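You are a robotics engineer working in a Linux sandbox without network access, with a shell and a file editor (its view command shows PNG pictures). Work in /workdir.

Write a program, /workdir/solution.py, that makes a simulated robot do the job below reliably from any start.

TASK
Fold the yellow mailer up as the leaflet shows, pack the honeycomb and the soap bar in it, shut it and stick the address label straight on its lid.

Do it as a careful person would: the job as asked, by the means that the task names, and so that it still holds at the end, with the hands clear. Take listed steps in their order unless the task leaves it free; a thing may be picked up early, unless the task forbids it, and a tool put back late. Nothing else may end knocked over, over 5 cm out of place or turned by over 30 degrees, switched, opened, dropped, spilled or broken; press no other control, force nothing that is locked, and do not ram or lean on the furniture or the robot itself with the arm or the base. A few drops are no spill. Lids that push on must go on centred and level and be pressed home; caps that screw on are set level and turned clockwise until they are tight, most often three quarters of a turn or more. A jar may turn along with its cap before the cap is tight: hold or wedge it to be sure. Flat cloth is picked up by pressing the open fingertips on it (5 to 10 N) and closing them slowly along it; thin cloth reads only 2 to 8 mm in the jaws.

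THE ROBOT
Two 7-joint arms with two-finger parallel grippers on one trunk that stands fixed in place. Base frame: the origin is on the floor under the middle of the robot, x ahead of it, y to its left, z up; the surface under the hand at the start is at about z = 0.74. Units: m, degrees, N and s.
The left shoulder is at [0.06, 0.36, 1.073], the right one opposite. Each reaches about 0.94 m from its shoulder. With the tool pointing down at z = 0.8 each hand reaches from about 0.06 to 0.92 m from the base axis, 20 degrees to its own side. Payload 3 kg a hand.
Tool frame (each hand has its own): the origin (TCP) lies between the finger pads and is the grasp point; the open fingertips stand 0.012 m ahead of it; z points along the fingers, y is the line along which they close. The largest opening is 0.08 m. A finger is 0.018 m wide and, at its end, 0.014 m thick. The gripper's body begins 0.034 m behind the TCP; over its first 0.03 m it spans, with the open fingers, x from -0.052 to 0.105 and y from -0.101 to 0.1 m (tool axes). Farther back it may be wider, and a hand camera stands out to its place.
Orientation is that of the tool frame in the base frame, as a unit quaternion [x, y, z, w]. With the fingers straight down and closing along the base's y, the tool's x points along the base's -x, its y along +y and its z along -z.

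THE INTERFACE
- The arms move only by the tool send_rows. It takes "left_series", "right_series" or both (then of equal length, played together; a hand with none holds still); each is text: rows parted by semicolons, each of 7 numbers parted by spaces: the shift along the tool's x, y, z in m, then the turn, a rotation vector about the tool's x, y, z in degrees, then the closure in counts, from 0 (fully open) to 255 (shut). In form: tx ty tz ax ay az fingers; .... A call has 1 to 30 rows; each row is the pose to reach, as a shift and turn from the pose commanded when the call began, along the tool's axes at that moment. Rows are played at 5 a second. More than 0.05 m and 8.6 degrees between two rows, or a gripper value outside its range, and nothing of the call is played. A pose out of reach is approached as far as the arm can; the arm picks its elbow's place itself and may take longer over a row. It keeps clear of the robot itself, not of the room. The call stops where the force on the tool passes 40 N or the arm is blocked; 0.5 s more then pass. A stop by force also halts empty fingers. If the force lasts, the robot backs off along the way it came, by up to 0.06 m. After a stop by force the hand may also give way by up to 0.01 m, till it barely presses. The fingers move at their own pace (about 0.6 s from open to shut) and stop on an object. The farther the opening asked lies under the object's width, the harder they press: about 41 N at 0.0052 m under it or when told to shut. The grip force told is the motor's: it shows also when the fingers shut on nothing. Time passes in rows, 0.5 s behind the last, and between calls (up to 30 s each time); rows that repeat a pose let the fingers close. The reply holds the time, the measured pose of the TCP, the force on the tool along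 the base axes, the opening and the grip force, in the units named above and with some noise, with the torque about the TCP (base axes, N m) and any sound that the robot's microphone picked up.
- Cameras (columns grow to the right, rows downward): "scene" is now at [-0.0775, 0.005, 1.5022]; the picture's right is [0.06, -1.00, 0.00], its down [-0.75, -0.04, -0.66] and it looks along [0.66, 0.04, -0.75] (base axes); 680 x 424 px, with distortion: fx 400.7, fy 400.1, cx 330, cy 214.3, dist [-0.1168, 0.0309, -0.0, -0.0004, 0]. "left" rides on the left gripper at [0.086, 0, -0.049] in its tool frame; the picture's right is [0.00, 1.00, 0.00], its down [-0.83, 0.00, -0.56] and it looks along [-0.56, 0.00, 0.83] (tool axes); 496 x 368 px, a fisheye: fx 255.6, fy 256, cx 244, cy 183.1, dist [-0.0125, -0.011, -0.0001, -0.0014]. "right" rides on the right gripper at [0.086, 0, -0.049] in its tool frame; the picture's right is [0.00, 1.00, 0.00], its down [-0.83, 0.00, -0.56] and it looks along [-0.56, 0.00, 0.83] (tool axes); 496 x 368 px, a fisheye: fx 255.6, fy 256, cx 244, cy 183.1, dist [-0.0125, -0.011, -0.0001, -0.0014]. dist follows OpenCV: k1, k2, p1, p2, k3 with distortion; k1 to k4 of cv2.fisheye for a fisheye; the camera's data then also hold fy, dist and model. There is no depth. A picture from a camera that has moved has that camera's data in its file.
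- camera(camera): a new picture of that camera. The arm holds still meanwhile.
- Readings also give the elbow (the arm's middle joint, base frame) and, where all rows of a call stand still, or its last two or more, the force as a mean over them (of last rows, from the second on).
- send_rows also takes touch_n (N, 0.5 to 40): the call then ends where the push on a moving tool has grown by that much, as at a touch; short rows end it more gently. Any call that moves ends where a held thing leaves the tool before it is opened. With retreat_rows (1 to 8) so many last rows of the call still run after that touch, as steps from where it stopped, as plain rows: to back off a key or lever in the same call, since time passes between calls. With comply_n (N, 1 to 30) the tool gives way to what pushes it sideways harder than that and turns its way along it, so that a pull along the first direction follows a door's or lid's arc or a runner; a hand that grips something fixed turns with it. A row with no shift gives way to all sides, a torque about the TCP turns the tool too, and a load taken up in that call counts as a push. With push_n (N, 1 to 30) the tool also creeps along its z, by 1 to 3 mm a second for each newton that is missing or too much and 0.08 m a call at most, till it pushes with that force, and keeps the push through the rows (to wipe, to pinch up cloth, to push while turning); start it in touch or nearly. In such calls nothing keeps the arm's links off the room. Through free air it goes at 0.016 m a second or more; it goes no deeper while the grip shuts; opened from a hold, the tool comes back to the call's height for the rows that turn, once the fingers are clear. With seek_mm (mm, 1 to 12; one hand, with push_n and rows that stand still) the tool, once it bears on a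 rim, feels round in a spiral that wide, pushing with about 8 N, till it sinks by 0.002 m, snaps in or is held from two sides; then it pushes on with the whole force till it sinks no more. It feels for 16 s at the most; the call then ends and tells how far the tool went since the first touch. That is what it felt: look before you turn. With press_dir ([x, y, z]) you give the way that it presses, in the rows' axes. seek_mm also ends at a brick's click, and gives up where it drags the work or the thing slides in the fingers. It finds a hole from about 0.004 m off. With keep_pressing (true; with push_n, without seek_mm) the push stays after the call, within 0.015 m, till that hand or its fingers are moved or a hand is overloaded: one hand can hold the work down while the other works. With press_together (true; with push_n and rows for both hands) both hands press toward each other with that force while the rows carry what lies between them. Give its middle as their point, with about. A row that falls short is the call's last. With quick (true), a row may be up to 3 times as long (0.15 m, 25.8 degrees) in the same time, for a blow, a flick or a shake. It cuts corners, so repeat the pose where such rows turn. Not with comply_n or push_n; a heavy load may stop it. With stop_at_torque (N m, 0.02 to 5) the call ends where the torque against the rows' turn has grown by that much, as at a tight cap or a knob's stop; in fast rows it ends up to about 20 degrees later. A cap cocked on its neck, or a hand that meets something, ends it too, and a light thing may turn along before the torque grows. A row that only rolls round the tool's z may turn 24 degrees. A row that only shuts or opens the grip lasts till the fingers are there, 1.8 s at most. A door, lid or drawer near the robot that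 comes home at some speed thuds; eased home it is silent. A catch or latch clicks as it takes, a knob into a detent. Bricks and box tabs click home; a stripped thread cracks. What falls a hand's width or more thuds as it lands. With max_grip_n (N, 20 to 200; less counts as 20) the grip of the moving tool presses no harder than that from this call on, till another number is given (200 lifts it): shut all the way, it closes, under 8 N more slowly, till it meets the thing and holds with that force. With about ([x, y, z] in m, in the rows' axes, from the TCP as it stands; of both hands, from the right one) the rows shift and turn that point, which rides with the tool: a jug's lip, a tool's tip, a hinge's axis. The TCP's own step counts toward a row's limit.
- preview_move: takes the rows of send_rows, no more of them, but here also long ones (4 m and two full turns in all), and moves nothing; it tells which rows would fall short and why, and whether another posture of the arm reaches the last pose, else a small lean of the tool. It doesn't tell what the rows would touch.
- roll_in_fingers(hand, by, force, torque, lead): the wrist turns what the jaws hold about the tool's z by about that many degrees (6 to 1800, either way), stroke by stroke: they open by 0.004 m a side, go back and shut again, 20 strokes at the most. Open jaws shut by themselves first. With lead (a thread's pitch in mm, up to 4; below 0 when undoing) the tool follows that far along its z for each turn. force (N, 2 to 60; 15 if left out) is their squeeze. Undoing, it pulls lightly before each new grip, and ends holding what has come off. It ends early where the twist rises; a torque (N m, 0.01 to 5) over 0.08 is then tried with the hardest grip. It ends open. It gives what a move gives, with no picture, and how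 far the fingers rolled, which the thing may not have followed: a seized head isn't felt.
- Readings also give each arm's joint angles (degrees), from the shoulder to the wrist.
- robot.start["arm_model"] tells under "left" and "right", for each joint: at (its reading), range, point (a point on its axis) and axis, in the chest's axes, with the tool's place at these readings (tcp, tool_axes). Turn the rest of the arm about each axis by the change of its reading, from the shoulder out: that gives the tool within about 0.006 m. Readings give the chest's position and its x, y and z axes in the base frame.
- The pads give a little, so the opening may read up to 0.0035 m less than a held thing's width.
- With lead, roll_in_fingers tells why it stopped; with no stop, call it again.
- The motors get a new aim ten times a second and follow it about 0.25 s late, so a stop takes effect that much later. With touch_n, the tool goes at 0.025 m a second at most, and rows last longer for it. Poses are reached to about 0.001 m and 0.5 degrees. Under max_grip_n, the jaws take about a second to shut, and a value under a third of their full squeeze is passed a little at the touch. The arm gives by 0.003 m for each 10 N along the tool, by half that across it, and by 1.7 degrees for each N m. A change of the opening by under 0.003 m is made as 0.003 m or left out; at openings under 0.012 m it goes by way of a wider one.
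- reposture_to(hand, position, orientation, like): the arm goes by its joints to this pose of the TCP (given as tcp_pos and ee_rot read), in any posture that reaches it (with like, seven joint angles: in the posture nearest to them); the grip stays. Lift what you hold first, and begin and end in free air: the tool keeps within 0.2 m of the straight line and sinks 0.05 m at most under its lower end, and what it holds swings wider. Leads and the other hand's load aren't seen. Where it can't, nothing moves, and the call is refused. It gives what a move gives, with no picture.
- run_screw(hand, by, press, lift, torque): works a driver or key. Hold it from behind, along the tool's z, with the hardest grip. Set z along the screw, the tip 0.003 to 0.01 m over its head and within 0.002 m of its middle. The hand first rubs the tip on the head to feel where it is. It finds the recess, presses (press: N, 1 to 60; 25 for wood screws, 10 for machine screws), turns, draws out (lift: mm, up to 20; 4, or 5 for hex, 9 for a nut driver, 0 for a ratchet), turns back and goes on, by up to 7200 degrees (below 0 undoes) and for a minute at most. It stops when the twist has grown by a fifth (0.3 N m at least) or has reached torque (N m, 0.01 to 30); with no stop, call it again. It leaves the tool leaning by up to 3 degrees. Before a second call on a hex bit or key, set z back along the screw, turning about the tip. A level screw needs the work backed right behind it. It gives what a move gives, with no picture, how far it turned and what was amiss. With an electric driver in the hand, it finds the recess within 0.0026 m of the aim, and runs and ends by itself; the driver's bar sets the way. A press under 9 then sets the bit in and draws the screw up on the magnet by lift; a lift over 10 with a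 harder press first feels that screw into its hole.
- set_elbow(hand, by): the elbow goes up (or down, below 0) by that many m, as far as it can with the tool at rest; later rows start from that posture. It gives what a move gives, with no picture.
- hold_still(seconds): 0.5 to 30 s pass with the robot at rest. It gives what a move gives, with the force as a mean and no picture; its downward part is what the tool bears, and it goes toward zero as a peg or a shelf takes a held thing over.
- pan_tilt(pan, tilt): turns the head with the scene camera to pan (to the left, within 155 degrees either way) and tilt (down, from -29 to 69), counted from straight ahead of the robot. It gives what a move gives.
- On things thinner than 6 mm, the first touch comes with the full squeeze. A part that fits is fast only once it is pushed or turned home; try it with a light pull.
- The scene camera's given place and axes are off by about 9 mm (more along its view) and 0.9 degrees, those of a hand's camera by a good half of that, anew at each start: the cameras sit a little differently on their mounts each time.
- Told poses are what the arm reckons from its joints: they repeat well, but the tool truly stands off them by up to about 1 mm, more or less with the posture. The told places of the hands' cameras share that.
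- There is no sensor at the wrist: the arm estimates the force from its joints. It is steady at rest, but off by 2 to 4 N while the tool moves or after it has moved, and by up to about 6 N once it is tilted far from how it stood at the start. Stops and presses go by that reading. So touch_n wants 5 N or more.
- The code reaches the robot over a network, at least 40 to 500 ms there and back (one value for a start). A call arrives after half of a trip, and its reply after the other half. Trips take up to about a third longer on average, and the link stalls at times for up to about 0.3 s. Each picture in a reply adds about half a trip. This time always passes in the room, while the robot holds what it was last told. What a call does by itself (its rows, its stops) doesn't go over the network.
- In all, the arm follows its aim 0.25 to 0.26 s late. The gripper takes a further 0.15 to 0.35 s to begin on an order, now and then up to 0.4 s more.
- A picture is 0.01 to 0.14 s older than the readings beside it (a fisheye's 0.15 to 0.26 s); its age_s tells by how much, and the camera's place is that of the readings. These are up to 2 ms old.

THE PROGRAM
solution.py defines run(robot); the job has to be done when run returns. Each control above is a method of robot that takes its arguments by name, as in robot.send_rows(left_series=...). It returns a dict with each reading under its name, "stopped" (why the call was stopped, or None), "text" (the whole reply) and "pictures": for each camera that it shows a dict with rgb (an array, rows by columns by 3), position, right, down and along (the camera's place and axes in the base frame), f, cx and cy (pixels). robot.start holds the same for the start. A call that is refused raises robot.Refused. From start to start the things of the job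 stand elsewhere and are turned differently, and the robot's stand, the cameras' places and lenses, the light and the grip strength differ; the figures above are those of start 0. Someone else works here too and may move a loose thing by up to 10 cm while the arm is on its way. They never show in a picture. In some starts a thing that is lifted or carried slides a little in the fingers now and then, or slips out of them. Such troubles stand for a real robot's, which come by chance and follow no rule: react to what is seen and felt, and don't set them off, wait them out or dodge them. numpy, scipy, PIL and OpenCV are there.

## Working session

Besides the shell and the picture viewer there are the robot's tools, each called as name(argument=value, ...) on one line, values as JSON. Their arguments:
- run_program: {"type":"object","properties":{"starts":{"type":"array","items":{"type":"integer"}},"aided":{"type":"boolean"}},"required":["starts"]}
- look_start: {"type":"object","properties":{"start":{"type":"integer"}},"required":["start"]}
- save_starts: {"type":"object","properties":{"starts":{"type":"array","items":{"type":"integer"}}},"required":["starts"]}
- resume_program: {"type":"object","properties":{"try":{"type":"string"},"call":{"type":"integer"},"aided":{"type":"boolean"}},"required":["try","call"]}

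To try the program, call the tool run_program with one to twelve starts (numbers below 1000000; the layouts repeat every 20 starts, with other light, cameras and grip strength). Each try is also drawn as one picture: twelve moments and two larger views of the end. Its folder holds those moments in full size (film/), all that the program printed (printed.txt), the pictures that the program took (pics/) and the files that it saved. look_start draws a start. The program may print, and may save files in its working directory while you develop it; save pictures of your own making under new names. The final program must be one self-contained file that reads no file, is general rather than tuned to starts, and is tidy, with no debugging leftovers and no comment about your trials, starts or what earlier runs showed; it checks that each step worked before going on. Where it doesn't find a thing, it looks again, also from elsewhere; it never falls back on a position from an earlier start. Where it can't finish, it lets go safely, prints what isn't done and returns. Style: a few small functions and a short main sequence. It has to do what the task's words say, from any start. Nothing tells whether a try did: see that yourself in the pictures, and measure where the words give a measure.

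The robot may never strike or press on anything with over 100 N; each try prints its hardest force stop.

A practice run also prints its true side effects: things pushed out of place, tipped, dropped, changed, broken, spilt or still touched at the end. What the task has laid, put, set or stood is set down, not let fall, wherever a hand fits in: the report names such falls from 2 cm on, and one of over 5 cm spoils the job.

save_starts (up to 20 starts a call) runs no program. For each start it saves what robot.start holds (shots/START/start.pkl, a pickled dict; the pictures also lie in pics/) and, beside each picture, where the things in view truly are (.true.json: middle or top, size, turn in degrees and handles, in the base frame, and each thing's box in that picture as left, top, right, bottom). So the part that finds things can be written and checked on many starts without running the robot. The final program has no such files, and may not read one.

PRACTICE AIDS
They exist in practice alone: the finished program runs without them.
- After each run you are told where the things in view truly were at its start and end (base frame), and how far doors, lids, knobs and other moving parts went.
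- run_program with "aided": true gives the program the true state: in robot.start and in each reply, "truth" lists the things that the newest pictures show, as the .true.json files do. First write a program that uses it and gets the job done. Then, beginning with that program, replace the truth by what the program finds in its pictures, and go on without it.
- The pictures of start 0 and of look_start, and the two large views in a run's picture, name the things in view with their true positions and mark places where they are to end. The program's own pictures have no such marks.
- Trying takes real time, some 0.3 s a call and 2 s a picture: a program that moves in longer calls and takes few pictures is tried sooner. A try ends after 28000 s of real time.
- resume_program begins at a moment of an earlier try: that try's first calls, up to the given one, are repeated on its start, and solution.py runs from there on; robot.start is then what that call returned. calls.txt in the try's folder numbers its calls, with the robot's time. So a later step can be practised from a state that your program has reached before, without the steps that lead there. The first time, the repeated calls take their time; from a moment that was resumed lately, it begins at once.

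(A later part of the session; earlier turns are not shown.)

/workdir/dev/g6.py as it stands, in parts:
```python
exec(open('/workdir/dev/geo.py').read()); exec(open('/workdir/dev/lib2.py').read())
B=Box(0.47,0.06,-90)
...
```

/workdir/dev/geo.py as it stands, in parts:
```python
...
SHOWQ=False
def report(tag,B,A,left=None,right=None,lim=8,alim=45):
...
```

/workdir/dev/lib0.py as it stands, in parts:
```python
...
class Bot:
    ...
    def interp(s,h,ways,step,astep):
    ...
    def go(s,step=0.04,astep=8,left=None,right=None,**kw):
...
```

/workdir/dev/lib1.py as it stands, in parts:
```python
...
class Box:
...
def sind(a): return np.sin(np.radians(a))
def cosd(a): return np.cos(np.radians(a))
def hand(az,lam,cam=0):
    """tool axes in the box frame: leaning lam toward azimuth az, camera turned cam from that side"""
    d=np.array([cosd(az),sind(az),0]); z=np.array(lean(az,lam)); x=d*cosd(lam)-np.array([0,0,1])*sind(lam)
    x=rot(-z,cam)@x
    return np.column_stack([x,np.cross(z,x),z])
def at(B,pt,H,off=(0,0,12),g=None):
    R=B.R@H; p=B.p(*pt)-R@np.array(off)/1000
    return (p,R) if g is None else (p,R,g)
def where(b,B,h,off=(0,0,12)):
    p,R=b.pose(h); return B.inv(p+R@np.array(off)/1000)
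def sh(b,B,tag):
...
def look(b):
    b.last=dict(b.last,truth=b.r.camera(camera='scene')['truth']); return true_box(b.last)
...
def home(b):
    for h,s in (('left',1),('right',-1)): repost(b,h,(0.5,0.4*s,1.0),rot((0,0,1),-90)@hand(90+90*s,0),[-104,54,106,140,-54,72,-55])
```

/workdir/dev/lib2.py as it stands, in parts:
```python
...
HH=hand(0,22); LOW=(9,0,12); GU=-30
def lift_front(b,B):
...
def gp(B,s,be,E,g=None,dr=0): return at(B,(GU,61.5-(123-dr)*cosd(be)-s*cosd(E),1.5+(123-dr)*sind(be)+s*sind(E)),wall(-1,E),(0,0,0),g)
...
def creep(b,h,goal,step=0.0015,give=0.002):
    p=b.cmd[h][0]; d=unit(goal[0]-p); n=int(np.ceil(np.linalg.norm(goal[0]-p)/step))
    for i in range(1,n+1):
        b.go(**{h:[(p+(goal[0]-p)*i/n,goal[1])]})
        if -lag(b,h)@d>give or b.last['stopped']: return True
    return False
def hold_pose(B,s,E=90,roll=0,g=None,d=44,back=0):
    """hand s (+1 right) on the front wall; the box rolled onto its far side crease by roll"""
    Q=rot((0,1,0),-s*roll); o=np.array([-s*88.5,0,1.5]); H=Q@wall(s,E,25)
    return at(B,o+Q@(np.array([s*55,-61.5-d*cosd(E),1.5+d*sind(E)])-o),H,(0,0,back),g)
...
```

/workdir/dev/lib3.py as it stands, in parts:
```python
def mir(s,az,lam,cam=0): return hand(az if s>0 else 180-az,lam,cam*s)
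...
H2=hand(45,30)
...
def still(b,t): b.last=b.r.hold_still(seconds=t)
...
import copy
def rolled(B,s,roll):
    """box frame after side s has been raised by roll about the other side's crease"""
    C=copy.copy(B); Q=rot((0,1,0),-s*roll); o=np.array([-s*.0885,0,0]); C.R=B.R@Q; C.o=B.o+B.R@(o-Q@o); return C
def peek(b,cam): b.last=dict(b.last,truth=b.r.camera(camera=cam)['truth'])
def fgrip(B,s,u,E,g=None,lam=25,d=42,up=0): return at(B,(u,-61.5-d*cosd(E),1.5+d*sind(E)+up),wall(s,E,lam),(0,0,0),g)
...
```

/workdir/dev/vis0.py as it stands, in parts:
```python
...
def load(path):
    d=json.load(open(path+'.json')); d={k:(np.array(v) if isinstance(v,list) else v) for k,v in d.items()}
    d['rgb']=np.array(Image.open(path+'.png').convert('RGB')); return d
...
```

resume_program(try="036_start0", call=75, aided=true)

```text
start 0: the program ran to its end; ended at 172 s after 17 calls; force stops 1, the hardest at 68 N; side effects: hp box front is still touched; picture: runs/038_start0/film.png
truly, at the start (base frame, m): yellow mailer middle [0.515, 0.03, 0.741], turned -97.0 degrees; honeycomb middle [0.651, 0.3, 0.75], turned 115.0 degrees; yellow mailer inside top [0.519, 0.029, 0.743], turned -97.0 degrees; soap bar middle [0.652, 0.439, 0.749], turned 99.0 degrees; address label middle [0.5, -0.268, 0.815], turned -104.0 degrees; yellow mailer left inner wall middle [0.539, 0.218, 0.741], turned to 0.0 degrees (shut 90.0, open 0.0); yellow mailer left wall top middle [0.535, 0.184, 0.741], turned to 0.0 degrees (shut 90.0, open 0.0); yellow mailer left outer wall middle [0.53, 0.149, 0.741], turned to 0.0 degrees (shut 90.0, open 0.0); yellow mailer right front ear middle [0.409, -0.069, 0.741], turned to -0.0 degrees (shut 90.0, open 0.0); yellow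 mailer left front ear middle [0.438, 0.153, 0.741], turned to -0.0 degrees (shut 90.0, open 0.0); yellow mailer right outer wall middle [0.499, -0.089, 0.741], turned to 0.0 degrees (shut 90.0, open 0.0); yellow mailer front wall middle [0.423, 0.042, 0.741], turned to 0.0 degrees (shut 90.0, open 0.0); yellow mailer left back ear middle [0.62, 0.13, 0.741], turned to 0.0 degrees (shut 90.0, open 0.0); yellow mailer right wall top middle [0.494, -0.124, 0.741], turned to 0.0 degrees (shut 90.0, open 0.0); yellow mailer right inner wall middle [0.49, -0.158, 0.741], turned to 0.0 degrees (shut 90.0, open 0.0); yellow mailer right back ear middle [0.591, -0.093, 0.741], turned to 0.0 degrees (shut 90.0, open 0.0)
truly, at the end (base frame, m): yellow mailer middle [0.472, 0.121, 0.742], turned -90.0 degrees; honeycomb middle [0.651, 0.3, 0.75], turned 115.0 degrees; yellow mailer inside top [0.476, 0.121, 0.743], turned -90.0 degrees; soap bar middle [0.652, 0.439, 0.749], turned 99.0 degrees; address label middle [0.498, -0.271, 0.815], turned -103.0 degrees; yellow mailer front wall middle [0.396, 0.121, 0.769], turned to 61.5 degrees (shut 90.0, open 0.0); yellow mailer left front ear middle [0.396, 0.234, 0.768], turned to -0.4 degrees (shut 90.0, open 0.0); yellow mailer right front ear middle [0.418, 0.025, 0.78], turned to 64.7 degrees (shut 90.0, open 0.0); yellow mailer right back ear middle [0.523, 0.023, 0.779], turned to 61.8 degrees (shut 90.0, open 0.0); yellow mailer right lid wing middle [0.568, 0.027, 0.862], turned to 44.0 degrees (shut 90.0, open 0.0); yellow mailer left outer wall middle [0.472, 0.241, 0.742], turned to 0.5 degrees (shut 90.0, open 0.0); yellow mailer right outer wall middle [0.472, 0.001, 0.742], turned to 0.1 degrees (shut 90.0,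 open 0.0); yellow mailer back wall middle [0.546, 0.121, 0.771], turned to 67.0 degrees (shut 90.0, open 0.0); yellow mailer lid middle [0.583, 0.121, 0.854], turned to -1.0 degrees (shut 90.0, open 0.0); yellow mailer right wall top middle [0.472, -0.034, 0.742], turned to -0.2 degrees (shut 90.0, open 0.0); yellow mailer left wall top middle [0.472, 0.276, 0.742], turned to 0.3 degrees (shut 90.0, open 0.0)
truly, parts that move: yellow mailer left inner wall turns from 90 (shut) to 0 (open) degrees: 0 at the start, 0 to 0.2 on the way, 0.2 at the end; yellow mailer left wall top turns from 90 (shut) to 0 (open) degrees: 0 at the start, 0 to 0.3 on the way, 0.3 at the end; yellow mailer left outer wall turns from 90 (shut) to 0 (open) degrees: 0 at the start, 0 to 0.6 on the way, 0.5 at the end; yellow mailer right front ear turns from 90 (shut) to 0 (open) degrees: -0 at the start, -0 to 64.8 on the way, 64.7 at the end; yellow mailer left front ear turns from 90 (shut) to 0 (open) degrees: -0 at the start, -1.2 to 0.1 on the way, -0.4 at the end; yellow mailer right outer wall turns from 90 (shut) to 0 (open) degrees: 0 at the start, -7.2 to 0.5 on the way, 0.1 at the end; yellow mailer front wall turns from 90 (shut) to 0 (open) degrees: 0 at the start, 0 to 62.8 on the way, 61.5 at the end; yellow mailer left back ear turns from 90 (shut) to 0 (open) degrees: 0 at the start, 0 to 0.1 on the way, 0.1 at the end
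regrip  l e[0,2,3] F[-2,0,11] r e[-1,1,0] F[1,1,0] F=61 B=69 rfe=65 rbe=62 rw=44 | [0.476, 0.034, 0.742] y-88 t0
up      l e[0,0,0] F[0,-2,0] r e[0,0,0] F[1,0,0] F=49 B=67 rfe=65 rbe=62 | [0.47, 0.121, 0.757] y-90 t14
touch   l e[0,0,0] F[-2,-1,0] r e[0,0,1] F[3,-1,3] F=58 B=67 rfe=65 rbe=62 Ro=-7 Rt=-1 Ri=-1 | [0.471, 0.121, 0.766] y-90 t6
th8     l e[0,-1,0] F[-2,0,2] r e[0,0,0] F[1,-2,2] F=58 B=67 rfe=65 rbe=62 Lo=0 Ro=-1 | [0.472, 0.121, 0.748] y-90 t6
   M [-0.04, -0.22, 0.05]
th16    l e[0,-1,4] F[-1,-1,15] r e[0,0,0] F[1,-1,2] F=62 B=67 rfe=65 rbe=62 Lo=0 rw=44 | [0.472, 0.121, 0.742] y-90 t0
   M [0.4, 0.3, 0.12]
th30    l e[0,-1,4] F[-1,-2,16] r e[1,-1,0] F[1,-2,1] F=62 B=67 rfe=65 rbe=62 Lo=0 rw=44 | [0.472, 0.121, 0.742] y-90 t0
   M [0.42, 0.18, 0.05]
th50    l e[0,-1,4] F[-1,-2,16] r e[1,0,1] F[2,-1,1] F=62 B=67 rfe=65 rbe=62 Lo=0 rw=44 | [0.472, 0.121, 0.742] y-90 t0
   M [0.41, 0.22, 0.06]
th70    l e[0,-1,4] F[0,-2,16] r e[1,0,2] F[2,-1,-1] F=62 B=67 rfe=65 rbe=62 Lo=0 rw=44 | [0.472, 0.121, 0.742] y-90 t0
   M [0.39, 0.45, 0.22]
th95    l e[0,-1,4] F[0,-2,16] r e[1,0,2] F[1,-2,-1] F=62 B=67 rfe=65 rbe=62 Lo=0 lid=-1 rw=44 | [0.472, 0.121, 0.742] y-90 t0
   M [0.4, 0.4, 0.19]
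end     l e[0,-1,4] F[0,-2,16] r e[1,0,2] F[1,-2,-1] F=62 B=67 rfe=65 rbe=62 Lo=0 lid=-1 rw=44 | [0.472, 0.121, 0.742] y-90 t0
```

```bash
cd /workdir; python3 - <<'E'
s=open('/workdir/dev/lib3.py').read()
s=s.replace("def rolled(B,s,roll):","def rolled(B,s,roll,piv=.1515):").replace("np.array([-s*.0885,0,0])","np.array([-s*piv,0,0])")
open('/workdir/dev/lib3.py','w').write(s)
E
cat > dev/e20.py <<'E'
def run(robot):
    b=Bot(robot); b.grip['left']=255; b.grip['right']=255
    B=Box(0.47,0.13,-90); s=1
    def fl(th,roll,lam,out=0):
        C=rolled(B,s,roll); lb=lam+roll; e=np.array([88.5+(130+out)*cosd(th),1.5+(130+out)*sind(th)])
        k=max(90-lb,th); c=e-18*np.array([cosd(k),sind(k)])
        return at(C,(s*c[0],-10,c[1]),mir(s,0,lb),(-9,0,12),255)
    def hp(roll,E=63): return hold_pose(rolled(B,s,roll),-s,E,0,255)
    p,R,_=fl(0,12,30,20)
    b.go(right=[at(B,(300,20,220),hand(0,22))],left=[hp(0)])
    b.go(step=0.01,astep=2,left=[hp(12)],right=[(p+[0,0,0.07],R)]); peek(b,'scene'); sh(b,B,'rolled')
    b.go(step=0.01,right=[(p,R),fl(0,12,30)]); sh(b,B,'under')
    for a,z in ((0,20),(20,40),(40,60),(60,80),(80,100)):
        T=np.linspace(a,z,9)[1:]; ro=np.interp(T,[0,5,35],[12,12,0]); la=np.interp(T,[0,60,100],[30,30,15])
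        b.go(left=[hp(r) for r in ro],right=[fl(t,r,l,-t/20) for t,r,l in zip(T,ro,la)]); sh(b,B,'th%d'%z)
    peek(b,'left'); sh(b,B,'end')
E
cat dev/lib0.py dev/lib1.py dev/lib2.py dev/lib3.py dev/e20.py > solution.py
```

```text
(no output)
```

resume_program(try="036_start0", call=75, aided=true)

```text
start 0: the program ran to its end; ended at 165 s after 10 calls; force stops 0; side effects: hp box front is still touched; hp box right inner is still touched; picture: runs/039_start0/film.png
truly, at the start (base frame, m): yellow mailer middle [0.515, 0.03, 0.741], turned -97.0 degrees; honeycomb middle [0.651, 0.3, 0.75], turned 115.0 degrees; yellow mailer inside top [0.519, 0.029, 0.743], turned -97.0 degrees; soap bar middle [0.652, 0.439, 0.749], turned 99.0 degrees; address label middle [0.5, -0.268, 0.815], turned -104.0 degrees; yellow mailer left inner wall middle [0.539, 0.218, 0.741], turned to 0.0 degrees (shut 90.0, open 0.0); yellow mailer left wall top middle [0.535, 0.184, 0.741], turned to 0.0 degrees (shut 90.0, open 0.0); yellow mailer left outer wall middle [0.53, 0.149, 0.741], turned to 0.0 degrees (shut 90.0, open 0.0); yellow mailer right front ear middle [0.409, -0.069, 0.741], turned to -0.0 degrees (shut 90.0, open 0.0); yellow mailer left front ear middle [0.438, 0.153, 0.741], turned to -0.0 degrees (shut 90.0, open 0.0); yellow mailer right outer wall middle [0.499, -0.089, 0.741], turned to 0.0 degrees (shut 90.0, open 0.0); yellow mailer front wall middle [0.423, 0.042, 0.741], turned to 0.0 degrees (shut 90.0, open 0.0); yellow mailer left back ear middle [0.62, 0.13, 0.741], turned to 0.0 degrees (shut 90.0, open 0.0); yellow mailer right wall top middle [0.494, -0.124, 0.741], turned to 0.0 degrees (shut 90.0, open 0.0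); yellow mailer right inner wall middle [0.49, -0.158, 0.741], turned to 0.0 degrees (shut 90.0, open 0.0); yellow mailer right back ear middle [0.591, -0.093, 0.741], turned to 0.0 degrees (shut 90.0, open 0.0)
truly, at the end (base frame, m): yellow mailer middle [0.472, 0.133, 0.744], turned -87.0 degrees; honeycomb middle [0.651, 0.3, 0.75], turned 115.0 degrees; yellow mailer inside top [0.476, 0.134, 0.745], turned -87.0 degrees; soap bar middle [0.652, 0.439, 0.749], turned 99.0 degrees; address label middle [0.498, -0.271, 0.815], turned -104.0 degrees; yellow mailer right inner wall middle [0.475, 0.06, 0.84], turned to 8.5 degrees (shut 90.0, open 0.0); yellow mailer right wall top middle [0.475, 0.047, 0.808], turned to 11.5 degrees (shut 90.0, open 0.0); yellow mailer front wall middle [0.396, 0.129, 0.772], turned to 62.3 degrees (shut 90.0, open 0.0); yellow mailer left front ear middle [0.391, 0.242, 0.774], turned to 0.1 degrees (shut 90.0, open 0.0); yellow mailer right front ear middle [0.424, 0.048, 0.781], turned to 96.6 degrees (shut 90.0, open 0.0); yellow mailer right outer wall middle [0.475, 0.046, 0.773], turned to 92.9 degrees (shut 90.0, open 0.0); yellow mailer right back ear middle [0.526, 0.053, 0.781], turned to 96.9 degrees (shut 90.0, open 0.0); yellow mailer left outer wall middle [0.466, 0.253, 0.748], turned to 0.8 degrees (shut 90.0, open 0.0); yellow mailer right lid wing middle [0.579, 0.041, 0.859], turned to 44.0 degrees (shut 90.0, open 0.0); yellow mailer left wall top middle [0.465, 0.288, 0.749], turned to 1.3 degrees (shut 90.0, open 0.0); yellow mailer back wall middle [0.547, 0.136, 0.772], turned to 63.6 degrees (shut 90.0, open 0.0)
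truly, parts that move: yellow mailer left inner wall turns from 90 (shut) to 0 (open) degrees: 0 at the start, 0 to 4 on the way, 1.3 at the end; yellow mailer left wall top turns from 90 (shut) to 0 (open) degrees: 0 at the start, 0 to 4.6 on the way, 1.3 at the end; yellow mailer left outer wall turns from 90 (shut) to 0 (open) degrees: 0 at the start, 0 to 2 on the way, 0.8 at the end; yellow mailer right front ear turns from 90 (shut) to 0 (open) degrees: -0 at the start, -0 to 96.6 on the way, 96.6 at the end; yellow mailer left front ear turns from 90 (shut) to 0 (open) degrees: -0 at the start, -0 to 0.1 on the way, 0.1 at the end; yellow mailer right outer wall turns from 90 (shut) to 0 (open) degrees: 0 at the start, 0 to 92.9 on the way, 92.9 at the end; yellow mailer front wall turns from 90 (shut) to 0 (open) degrees: 0 at the start, 0 to 62.8 on the way, 62.3 at the end; yellow mailer left back ear turns from 90 (shut) to 0 (open) degrees: 0 at the start, 0 to 0.2 on the way, 0.2 at the end
rolled  l e[1,1,1] F[-2,1,2] r e[0,0,0] F[3,-2,0] F=60 B=69 rfe=65 Lo=2 Lt=5 Li=4 Ro=1 | [0.47, 0.133, 0.772] y-89 t11
under   l e[-3,1,0] F[-10,-2,-1] r e[3,2,1] F[12,1,5] F=60 rfe=65 rbe=62 Lo=2 Lt=4 Li=4 Ro=2 | [0.47, 0.138, 0.77] y-89 t11
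th20    l e[0,0,1] F[-2,-3,2] r e[0,1,0] F[1,0,0] F=59 rfe=65 rbe=62 Lo=1 Lt=1 Li=1 Ro=17 Rt=9 Ri=8 | [0.47, 0.134, 0.753] y-88 t5
th40    l e[0,0,1] F[-4,-2,6] r e[0,0,0] F[4,1,0] F=62 rfe=65 rbe=62 Lo=1 Lt=1 Li=1 Ro=26 Rt=15 Ri=14 rw=44 | [0.472, 0.134, 0.744] y-87 t2
th60    l e[0,0,1] F[-2,-2,5] r e[-1,0,0] F[2,-1,0] F=62 rfe=69 rbe=70 Lo=1 Lt=1 Li=1 Ro=53 Rt=12 Ri=8 rw=44 | [0.472, 0.134, 0.744] y-87 t2
th80    l e[0,0,1] F[-1,-2,4] r e[0,0,0] F[3,-2,1] F=62 rfe=81 rbe=82 Lo=1 Lt=1 Li=1 Ro=74 Rt=10 Ri=7 rw=44 | [0.472, 0.133, 0.744] y-87 t2
th100   l e[0,0,1] F[-1,-1,4] r e[0,0,0] F[4,-2,2] F=62 B=64 rfe=97 rbe=97 Lo=1 Lt=1 Ro=93 Rt=12 Ri=8 rw=44 | [0.472, 0.133, 0.744] y-87 t2
end     l e[0,0,1] F[-1,-1,4] r e[0,0,0] F[4,-2,2] F=62 B=64 rfe=97 rbe=97 Lo=1 Lt=1 Ro=93 Rt=12 Ri=8 rw=44 | [0.472, 0.133, 0.744] y-87 t2
```

```bash
cd /workdir; cat >> dev/lib3.py <<'E'
def d2(a): return np.array([cosd(a),sind(a)])
def jaws(B,s,pin,pout,v,cam=1):
    """open hand with its two pads' tip corners at (u,w) pin and pout; camera toward the front"""
    y=np.array([s*(pout[0]-pin[0]),0,pout[1]-pin[1]]); o=np.linalg.norm(y); y/=o
    z=np.array([y[2]*s,0,-y[0]*s]); x=np.array([0,-cam,0.]); m=(np.array(pin)+pout)/2
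    return at(B,(s*m[0],v,m[1]),np.column_stack([x,np.cross(z,x),z]),(0,0,12),int(np.clip(255*(1-o/80),0,255)))
def roll_pts(psi,tho=90,ell=44):
    T=np.array([88.5,1.5])+63*d2(tho)+7*d2((tho+psi)/2); c=T+ell*d2(psi)+1.5*d2(psi-90)
    tilt=np.interp(psi,[150,180,230,270],[28,22,8,0])
    if psi<180+tilt*-1: c=c+14*d2(-tilt)
    o=min(74,(90.5-c[0])/cosd(tilt)+np.interp(psi,[120,165],[30,0]))
    return c,c+o*d2(-tilt)
E
cat > dev/g7.py <<'E'
exec(open('/workdir/dev/geo.py').read()); exec(open('/workdir/dev/lib2.py').read()); exec(open('/workdir/dev/lib3.py').read())
B=Box(0.47,0.13,-90); SHOWQ=True
for psi,tho,E in ((75,58,63),(100,72,63),(130,85,63),(150,88,63),(165,90,90),(180,90,90),(210,90,90),(240,90,90),(270,90,90)):
    a,c=roll_pts(psi,tho); R=jaws(B,1,a,c,-5); o=80*(1-R[2]/255)
    print(np.round(a),np.round(c),round(o))
    report('psi%d'%psi,B,{'F':E,'B':64 if psi<200 else 90,'rfe':90,'rbe':90,'Ro':tho,'Rt':(psi-tho)/2,'Ri':(psi-tho)/2,'rw':44},(hold_pose(B,-1,E),3),(R,o),lim=6,alim=50)
E
python3 dev/g7.py
```

```text
[150.  97.] [117. 114.] 37
psi75: l[-59,47,58,152,-161,21,47] l.body/F 4 l.fin/F 0 r[53,96,6,56,-119,166,7] r UNREACH 4 q[53, 96, 6, 56, -119, 166, 7] r.body/table -40 r.body/base -0 r.body/rfe -1 r.body/rbe -0 r.body/Ro -0 r.body/Rt 0 r.body/Ri 2 r.conn/rbe -1 r.conn/Ro -0 r.conn/Rt 2 r.cam/F -1 r.cam/rfe -1 r.cam/Ro 2 r.l7/table -75 r.l7/base -0 r.l7/rfe 5 r.l7/Ro -0 r.fin/Ro 5 r.fin/Rt 4 r.fin/Ri 4 r.l6/table -175 r.l5/table -179 | fin-body 48
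[115. 105.] [117. 104.] 3
psi100: l[-59,47,58,152,-161,21,47] l.body/F 4 l.fin/F 0 r[-35,54,65,133,-66,22,76] r.fin/Ri 0 | 
[77. 99.] [111.  81.] 39
psi130: l[-59,47,58,152,-161,21,47] l.body/F 4 l.fin/F 0 r[-30,56,62,129,-68,21,79] r.fin/Ri 0 | 
[62. 87.] [99. 68.] 42
psi150: l[-59,47,58,152,-161,21,47] l.body/F 4 l.fin/F 0 r[-26,57,60,127,-70,21,81] r.fin/Ri 0 | 
[42. 83.] [90. 60.] 54
psi165: l[-60,49,55,151,-79,14,-25] l.body/F 4 l.fin/F 0 r[-23,57,60,124,-70,24,83] r.fin/Ro 1 r.fin/Rt 2 r.fin/Ri 0 | conn-body 47
[40. 71.] [90. 50.] 55
psi180: l[-60,49,55,151,-79,14,-25] l.body/F 4 l.fin/F 0 r[-20,57,58,123,-70,26,83] r.fin/rfe 4 r.fin/Ro 1 r.fin/Rt 6 r.fin/Ri 0 | conn-body 38
[44. 47.] [90. 36.] 48
psi210: l[-60,49,55,151,-79,14,-25] l.body/F 4 l.fin/F 0 r[-17,58,58,119,-70,36,85] r.body/rw 0 r.conn/rw -1 r.l7/rw -0 r.fin/rfe 4 r.fin/rbe 4 r.fin/Ro 1 r.fin/Ri 0 | conn-body 26 body-body 40
[58. 29.] [90. 26.] 32
psi240: l[-60,49,55,151,-79,14,-25] l.body/F 4 l.fin/F 0 r[-14,59,58,117,-70,45,86] r.body/rw -0 r.body/Rt 5 r.body/Ri 5 r.conn/rw -0 r.l7/rw -0 r.fin/rfe 4 r.fin/rbe 4 r.fin/Ro 1 r.fin/Rt 5 r.fin/Ri 0 | conn-body 22 body-body 33
[80. 20.] [90. 20.] 11
psi270: l[-60,49,55,151,-79,14,-25] l.body/F 4 l.fin/F 0 r[-12,59,58,115,-70,51,86] r.body/rw -0 r.body/Ro 1 r.body/Rt 1 r.body/Ri 1 r.conn/rw -1 r.l7/rw -1 r.fin/rfe 4 r.fin/rbe 4 r.fin/Ro 1 r.fin/Rt 1 r.fin/Ri 0 | conn-body 21 body-body 38
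```

```bash
cd /workdir && python3 - <<'E'
s=open('/workdir/dev/lib3.py').read()
s=s.replace("o=min(74,(90.5-c[0])/cosd(tilt)+np.interp(psi,[120,165],[30,0]))","o=60 if psi<=150 else (90.5-c[0])/cosd(tilt)+np.interp(psi,[150,170],[16,0])")
s=s.replace("def roll_pts(psi,tho=90,ell=44):\n","def roll_pts(psi,tho=90):\n    ell=np.interp(psi,[200,250],[44,38])\n")
open('/workdir/dev/lib3.py','w').write(s)
E
cat > dev/e21.py <<'E'
def run(robot):
    b=Bot(robot); b.grip['left']=255; b.grip['right']=255
    B=Box(0.47,0.13,-90); s=1
    def hp(E=63): return fgrip(B,-1,-55,E,255,25,44)
    def rp(psi,tho=90): return jaws(B,1,*roll_pts(psi,tho),0)
    b.go(step=0.02,right=[at(B,(130,-10,105),hand(0,25)),at(B,(190,-10,100),hand(0,25)),at(B,(230,-10,110),hand(0,25))]); sh(b,B,'off')
    b.go(right=[rp(40,40)[:2]+(64,)]); sh(b,B,'turned')
    b.go(step=0.015,right=[rp(p,t) for p,t in ((60,52),(80,62),(100,72),(115,79),(130,85),(140,87),(150,88))]); sh(b,B,'150')
    b.go(step=0.01,right=[rp(160),rp(170),rp(170)]); sh(b,B,'170')
    b.go(astep=3,left=[hp(89)]); sh(b,B,'F90')
    for psi in (180,190,200,215,230,245,258,270):
        b.go(step=0.005,right=[rp(psi)]*2); sh(b,B,'%d o%.0f f%.0f'%(psi,b.last['right_opening']*1000,b.last['right_finger_force']))
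    peek(b,'left'); peek(b,'right'); sh(b,B,'end')
E
cat dev/lib0.py dev/lib1.py dev/lib2.py dev/lib3.py dev/e21.py > solution.py; tail -2 runs/039_start0/calls.txt
```

```text
84 164.3 s send_rows
85 164.5 s camera
```

resume_program(try="039_start0", call=85, aided=true)

```text
start 0: the program ran to its end; ended at 189 s after 15 calls; force stops 3, the hardest at 50 N; side effects: hp box front is still touched; hp box right side is still touched; hp box right inner is still touched; picture: runs/040_start0/film.png
truly, at the start (base frame, m): yellow mailer middle [0.515, 0.03, 0.741], turned -97.0 degrees; honeycomb middle [0.651, 0.3, 0.75], turned 115.0 degrees; yellow mailer inside top [0.519, 0.029, 0.743], turned -97.0 degrees; soap bar middle [0.652, 0.439, 0.749], turned 99.0 degrees; address label middle [0.5, -0.268, 0.815], turned -104.0 degrees; yellow mailer left inner wall middle [0.539, 0.218, 0.741], turned to 0.0 degrees (shut 90.0, open 0.0); yellow mailer left wall top middle [0.535, 0.184, 0.741], turned to 0.0 degrees (shut 90.0, open 0.0); yellow mailer left outer wall middle [0.53, 0.149, 0.741], turned to 0.0 degrees (shut 90.0, open 0.0); yellow mailer right front ear middle [0.409, -0.069, 0.741], turned to -0.0 degrees (shut 90.0, open 0.0); yellow mailer left front ear middle [0.438, 0.153, 0.741], turned to -0.0 degrees (shut 90.0, open 0.0); yellow mailer right outer wall middle [0.499, -0.089, 0.741], turned to 0.0 degrees (shut 90.0, open 0.0); yellow mailer front wall middle [0.423, 0.042, 0.741], turned to 0.0 degrees (shut 90.0, open 0.0); yellow mailer left back ear middle [0.62, 0.13, 0.741], turned to 0.0 degrees (shut 90.0, open 0.0); yellow mailer right wall top middle [0.494, -0.124, 0.741], turned to 0.0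 degrees (shut 90.0, open 0.0); yellow mailer right inner wall middle [0.49, -0.158, 0.741], turned to 0.0 degrees (shut 90.0, open 0.0); yellow mailer right back ear middle [0.591, -0.093, 0.741], turned to 0.0 degrees (shut 90.0, open 0.0)
truly, at the end (base frame, m): yellow mailer middle [0.475, 0.132, 0.742], turned -88.0 degrees; honeycomb middle [0.651, 0.3, 0.75], turned 115.0 degrees; yellow mailer inside top [0.479, 0.133, 0.743], turned -88.0 degrees; soap bar middle [0.652, 0.439, 0.749], turned 99.0 degrees; address label middle [0.498, -0.271, 0.815], turned -104.0 degrees; yellow mailer right wall top middle [0.478, 0.045, 0.808], turned to 12.9 degrees (shut 90.0, open 0.0); yellow mailer right inner wall middle [0.477, 0.075, 0.802], turned to 95.1 degrees (shut 90.0, open 0.0); yellow mailer right outer wall middle [0.478, 0.044, 0.773], turned to 89.9 degrees (shut 90.0, open 0.0); yellow mailer right front ear middle [0.443, 0.046, 0.773], turned to 89.6 degrees (shut 90.0, open 0.0); yellow mailer front wall middle [0.413, 0.13, 0.773], turned to 88.2 degrees (shut 90.0, open 0.0); yellow mailer left front ear middle [0.409, 0.243, 0.772], turned to 0.1 degrees (shut 90.0, open 0.0); yellow mailer right back ear middle [0.529, 0.049, 0.781], turned to 90.4 degrees (shut 90.0, open 0.0); yellow mailer left outer wall middle [0.471, 0.252, 0.742], turned to 0.4 degrees (shut 90.0, open 0.0); yellow mailer back wall middle [0.551, 0.135, 0.77], turned to 62.9 degrees (shut 90.0, open 0.0); yellow mailer right lid wing middle [0.582, 0.042, 0.859], turned to 43.9 degrees (shut 90.0, open 0.0); yellow mailer left wall top middle [0.47, 0.287, 0.742], turned to 1.2 degrees (shut 90.0, open 0.0)
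truly, parts that move: yellow mailer left inner wall turns from 90 (shut) to 0 (open) degrees: 0 at the start, 0 to 4 on the way, 1.3 at the end; yellow mailer left wall top turns from 90 (shut) to 0 (open) degrees: 0 at the start, 0 to 4.6 on the way, 1.2 at the end; yellow mailer left outer wall turns from 90 (shut) to 0 (open) degrees: 0 at the start, 0 to 2 on the way, 0.4 at the end; yellow mailer right front ear turns from 90 (shut) to 0 (open) degrees: -0 at the start, -0 to 115.6 on the way, 89.6 at the end; yellow mailer left front ear turns from 90 (shut) to 0 (open) degrees: -0 at the start, -0 to 0.1 on the way, 0.1 at the end; yellow mailer right outer wall turns from 90 (shut) to 0 (open) degrees: 0 at the start, 0 to 100.5 on the way, 89.9 at the end; yellow mailer front wall turns from 90 (shut) to 0 (open) degrees: 0 at the start, 0 to 88.3 on the way, 88.2 at the end; yellow mailer left back ear turns from 90 (shut) to 0 (open) degrees: 0 at the start, 0 to 0.2 on the way, 0.2 at the end
,-1,-1] F[2,-1,-1] F=62 rfe=65 rbe=62 Lo=1 Lt=1 Li=1 Ro=44 Rt=4 Ri=1 | [0.471, 0.133, 0.744] y-88 t2
150     l e[0,0,0] F[0,-1,4] r e[-1,0,0] F[1,-2,4] F=62 B=64 rfe=103 rbe=104 Lo=1 Lt=1 Ro=95 Rt=30 Ri=20 rw=44 | [0.471, 0.133, 0.744] y-88 t2
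170     l e[0,0,0] F[-2,-1,3] r e[0,1,1] F[4,-1,4] F=62 B=63 rfe=116 rbe=116 Lo=1 Lt=1 Ro=100 Rt=37 Ri=26 rw=44 | [0.471, 0.133, 0.744] y-88 t2
F90     l e[0,1,0] F[-1,1,3] r e[0,0,0] F[3,-2,4] F=86 B=61 rfe=95 rbe=98 Lo=1 Lt=1 Ro=91 Rt=38 Ri=44 rw=44 | [0.473, 0.13, 0.743] y-89 t1
180 o54 f0 l e[0,1,0] F[-1,1,2] r e[-1,1,1] F[3,-3,4] F=87 B=61 rfe=90 rbe=96 Lo=1 Lt=1 Ro=90 Rt=34 Ri=57 rw=44 | [0.473, 0.13, 0.743] y-89 t1
190 o54 f0 l e[0,1,-1] F[-2,-1,-1] r e[0,1,3] F[3,-1,10] F=87 B=62 rfe=90 rbe=95 Lo=1 Lt=1 Ro=90 Rt=24 Ri=75 rw=44 | [0.473, 0.131, 0.743] y-89 t1
200 o51 f0 l e[0,1,-1] F[-3,0,-3] r e[-1,1,6] F[2,-5,15] F=87 B=62 rfe=97 rbe=94 Lo=1 Lt=1 Ro=91 Rt=16 Ri=89 rw=44 | [0.473, 0.13, 0.743] y-89 t1
215 o48 f12 l e[0,1,-2] F[-2,1,-7] r e[-3,1,11] F[5,-9,27] F=88 B=62 rfe=90 rbe=91 Lo=1 Lt=1 Ro=90 Rt=9 Ri=101 rw=44 | [0.473, 0.13, 0.742] y-89 t1
230 o46 f36 l e[1,1,-3] F[-3,3,-9] r e[-6,1,17] F[-1,-10,36] F=88 B=62 rfe=90 rbe=90 Lo=1 Lt=1 Ro=90 Rt=8 Ri=103 rw=44 | [0.473, 0.13, 0.742] y-89 t0
245 o51 f5 l e[0,0,0] F[-2,-1,-1] r e[0,0,0] F[0,1,5] F=88 B=62 rfe=90 rbe=91 Lo=0 Lt=1 Ro=90 Rt=14 Ri=92 rw=44 | [0.474, 0.132, 0.742] y-89 t0
      ! stopped in row 3 (right hand): the force on the tool passed its limit at 42 N (the readings are from after the stop); the commanded pose is now the measured one
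258 o50 f0 l e[0,0,0] F[-4,1,-2] r e[0,0,0] F[3,-3,6] F=88 B=63 rfe=90 rbe=92 Lo=0 Lt=1 Ro=90 Rt=15 Ri=91 rw=44 | [0.474, 0.132, 0.742] y-88 t0
      ! stopped in row 6 (right hand): the force on the tool passed its limit at 44 N (the readings are from after the stop); the commanded pose is now the measured one
270 o44 f0 l e[0,0,0] F[-3,0,-1] r e[0,0,0] F[2,-2,5] F=88 B=63 rfe=90 rbe=92 Lt=1 Ro=90 Rt=16 Ri=90 rw=44 | [0.475, 0.133, 0.742] y-88 t0
      ! stopped in row 6 (right hand): the force on the tool passed its limit at 50 N (the readings are from after the stop); the commanded pose is now the measured one
end     l e[0,0,0] F[-3,0,-1] r e[0,0,0] F[2,-2,5] F=88 B=63 rfe=90 rbe=90 Lt=1 Ro=90 Rt=13 Ri=95 rw=44 | [0.475, 0.132, 0.742] y-88 t0
      ! stopped in row 6 (right hand): the force on the tool passed its limit at 50 N (the readings are from after the stop); the commanded pose is now the measured one
```

```bash
cd /workdir; python3 - <<'E'
import json
for s in range(20):
    T={t['name']:t for t in json.load(open(f'shots/{s}/pics/000_scene.true.json'))['things']}
    f=lambda n:(T[n]['centre'][:2],T[n]['yaw']) if n in T else None
    print(s,f('yellow mailer'),f('honeycomb'),f('soap bar'),f('address label'))
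E
cat > dev/e22.py <<'E'
def run(robot):
    b=Bot(robot); home(b)
    B=look(b)
    if not lift_front(b,B): return
    b.go(step=0.02,left=[gp(B,58,0,60)])
    creep(b,'left',gp(B,30,0,60),0.002)
    s=(where(b,B,'left',(0,0,0))[2]-0.7)/sind(60); print('s',s)
    b.go(left=[gp(B,s,0,60)],right=[at(B,(55,210,60),H2,LOW),at(B,(55,210,10),H2,LOW)])
    b.go(step=0.004,right=[at(B,(55,210,-3),H2,LOW)])
    EE=lambda x:60+x*.4
    b.go(step=0.02,left=[gp(B,s,x,EE(x),dr=3) for x in range(5,106,5)])
    b.go(right=[at(B,(55,210,30),H2,LOW),at(B,(200,210,150),H2,LOW),at(B,(330,100,260),HH,LOW)])
    b.go(step=0.02,left=[gp(B,s,x,EE(x),dr=4) for x in range(110,136,5)]); still(b,10); sh(b,B,'top')
    b.go(step=0.02,left=[gp(B,s,x,EE(x),dr=2) for x in range(130,-1,-5)]); sh(b,B,'down')
    b.go(left=[gp(B,s,0,112)]); still(b,10); sh(b,B,'F112')
    b.go(left=[gp(B,s,0,63)]); b.go(left=[gp(B,s,0,63,150)]*4); sh(b,B,'open')
E
cat dev/lib0.py dev/lib1.py dev/lib2.py dev/lib3.py dev/e22.py > solution.py
```

```text
0 ([0.515, 0.03], -97.0) ([0.651, 0.3], 115.0) ([0.652, 0.439], 99.0) ([0.5, -0.268], -104.0)
1 ([0.741, 0.043], 73.0) ([0.585, 0.31], -69.0) ([0.689, 0.407], 11.0) ([0.682, -0.403], -54.0)
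2 ([0.698, 0.131], 135.0) ([0.689, 0.368], 147.0) ([0.819, 0.354], 134.0) ([0.599, -0.35], -78.0)
3 ([0.463, 0.006], 155.0) ([0.333, 0.35], -176.0) ([0.503, 0.334], 92.0) ([0.457, -0.348], -68.0)
4 ([0.387, 0.111], -99.0) ([0.476, 0.368], 85.0) ([0.551, 0.244], -99.0) ([0.507, -0.296], -73.0)
5 ([0.534, -0.058], -136.0) ([0.755, 0.262], -26.0) ([0.651, 0.218], 66.0) ([0.639, -0.449], -69.0)
6 ([0.392, 0.085], -111.0) ([0.376, 0.402], -145.0) ([0.63, 0.426], -105.0) ([0.326, -0.258], -63.0)
7 ([0.574, -0.031], -53.0) ([0.418, 0.189], 9.0) ([0.43, 0.292], 153.0) ([0.557, -0.382], -109.0)
8 ([0.436, 0.03], 4.0) ([0.359, 0.374], 87.0) ([0.613, 0.251], -25.0) ([0.349, -0.254], -120.0)
9 ([0.506, 0.064], -55.0) ([0.423, 0.467], 50.0) ([0.63, 0.487], 77.0) ([0.436, -0.268], -119.0)
10 ([0.437, 0.051], -116.0) ([0.453, 0.411], 119.0) ([0.674, 0.251], -31.0) ([0.512, -0.283], -69.0)
11 ([0.507, 0.092], -42.0) ([0.316, 0.401], 178.0) ([0.449, 0.346], -120.0) ([0.332, -0.375], -108.0)
12 ([0.579, 0.099], -150.0) ([0.41, 0.276], -122.0) ([0.628, 0.353], 44.0) ([0.474, -0.296], -65.0)
13 ([0.736, -0.034], 78.0) ([0.812, 0.34], -55.0) ([0.553, 0.22], -135.0) ([0.493, -0.393], -73.0)
14 ([0.63, 0.047], 92.0) ([0.51, 0.216], -154.0) ([0.847, 0.173], -131.0) ([0.473, -0.295], -98.0)
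15 ([0.547, 0.021], 46.0) ([0.574, 0.313], 70.0) ([0.447, 0.342], 77.0) ([0.531, -0.333], -59.0)
16 ([0.399, -0.082], -111.0) ([0.327, 0.207], -165.0) ([0.456, 0.338], 55.0) ([0.454, -0.393], -84.0)
17 ([0.504, -0.029], 38.0) ([0.569, 0.301], -143.0) ([0.764, 0.279], 89.0) ([0.499, -0.347], -58.0)
18 ([0.451, 0.048], -178.0) ([0.433, 0.37], -77.0) ([0.575, 0.395], -177.0) ([0.498, -0.377], -100.0)
19 ([0.478, -0.092], 5.0) ([0.428, 0.278], 30.0) ([0.546, 0.263], -146.0) ([0.481, -0.283], -129.0)
```

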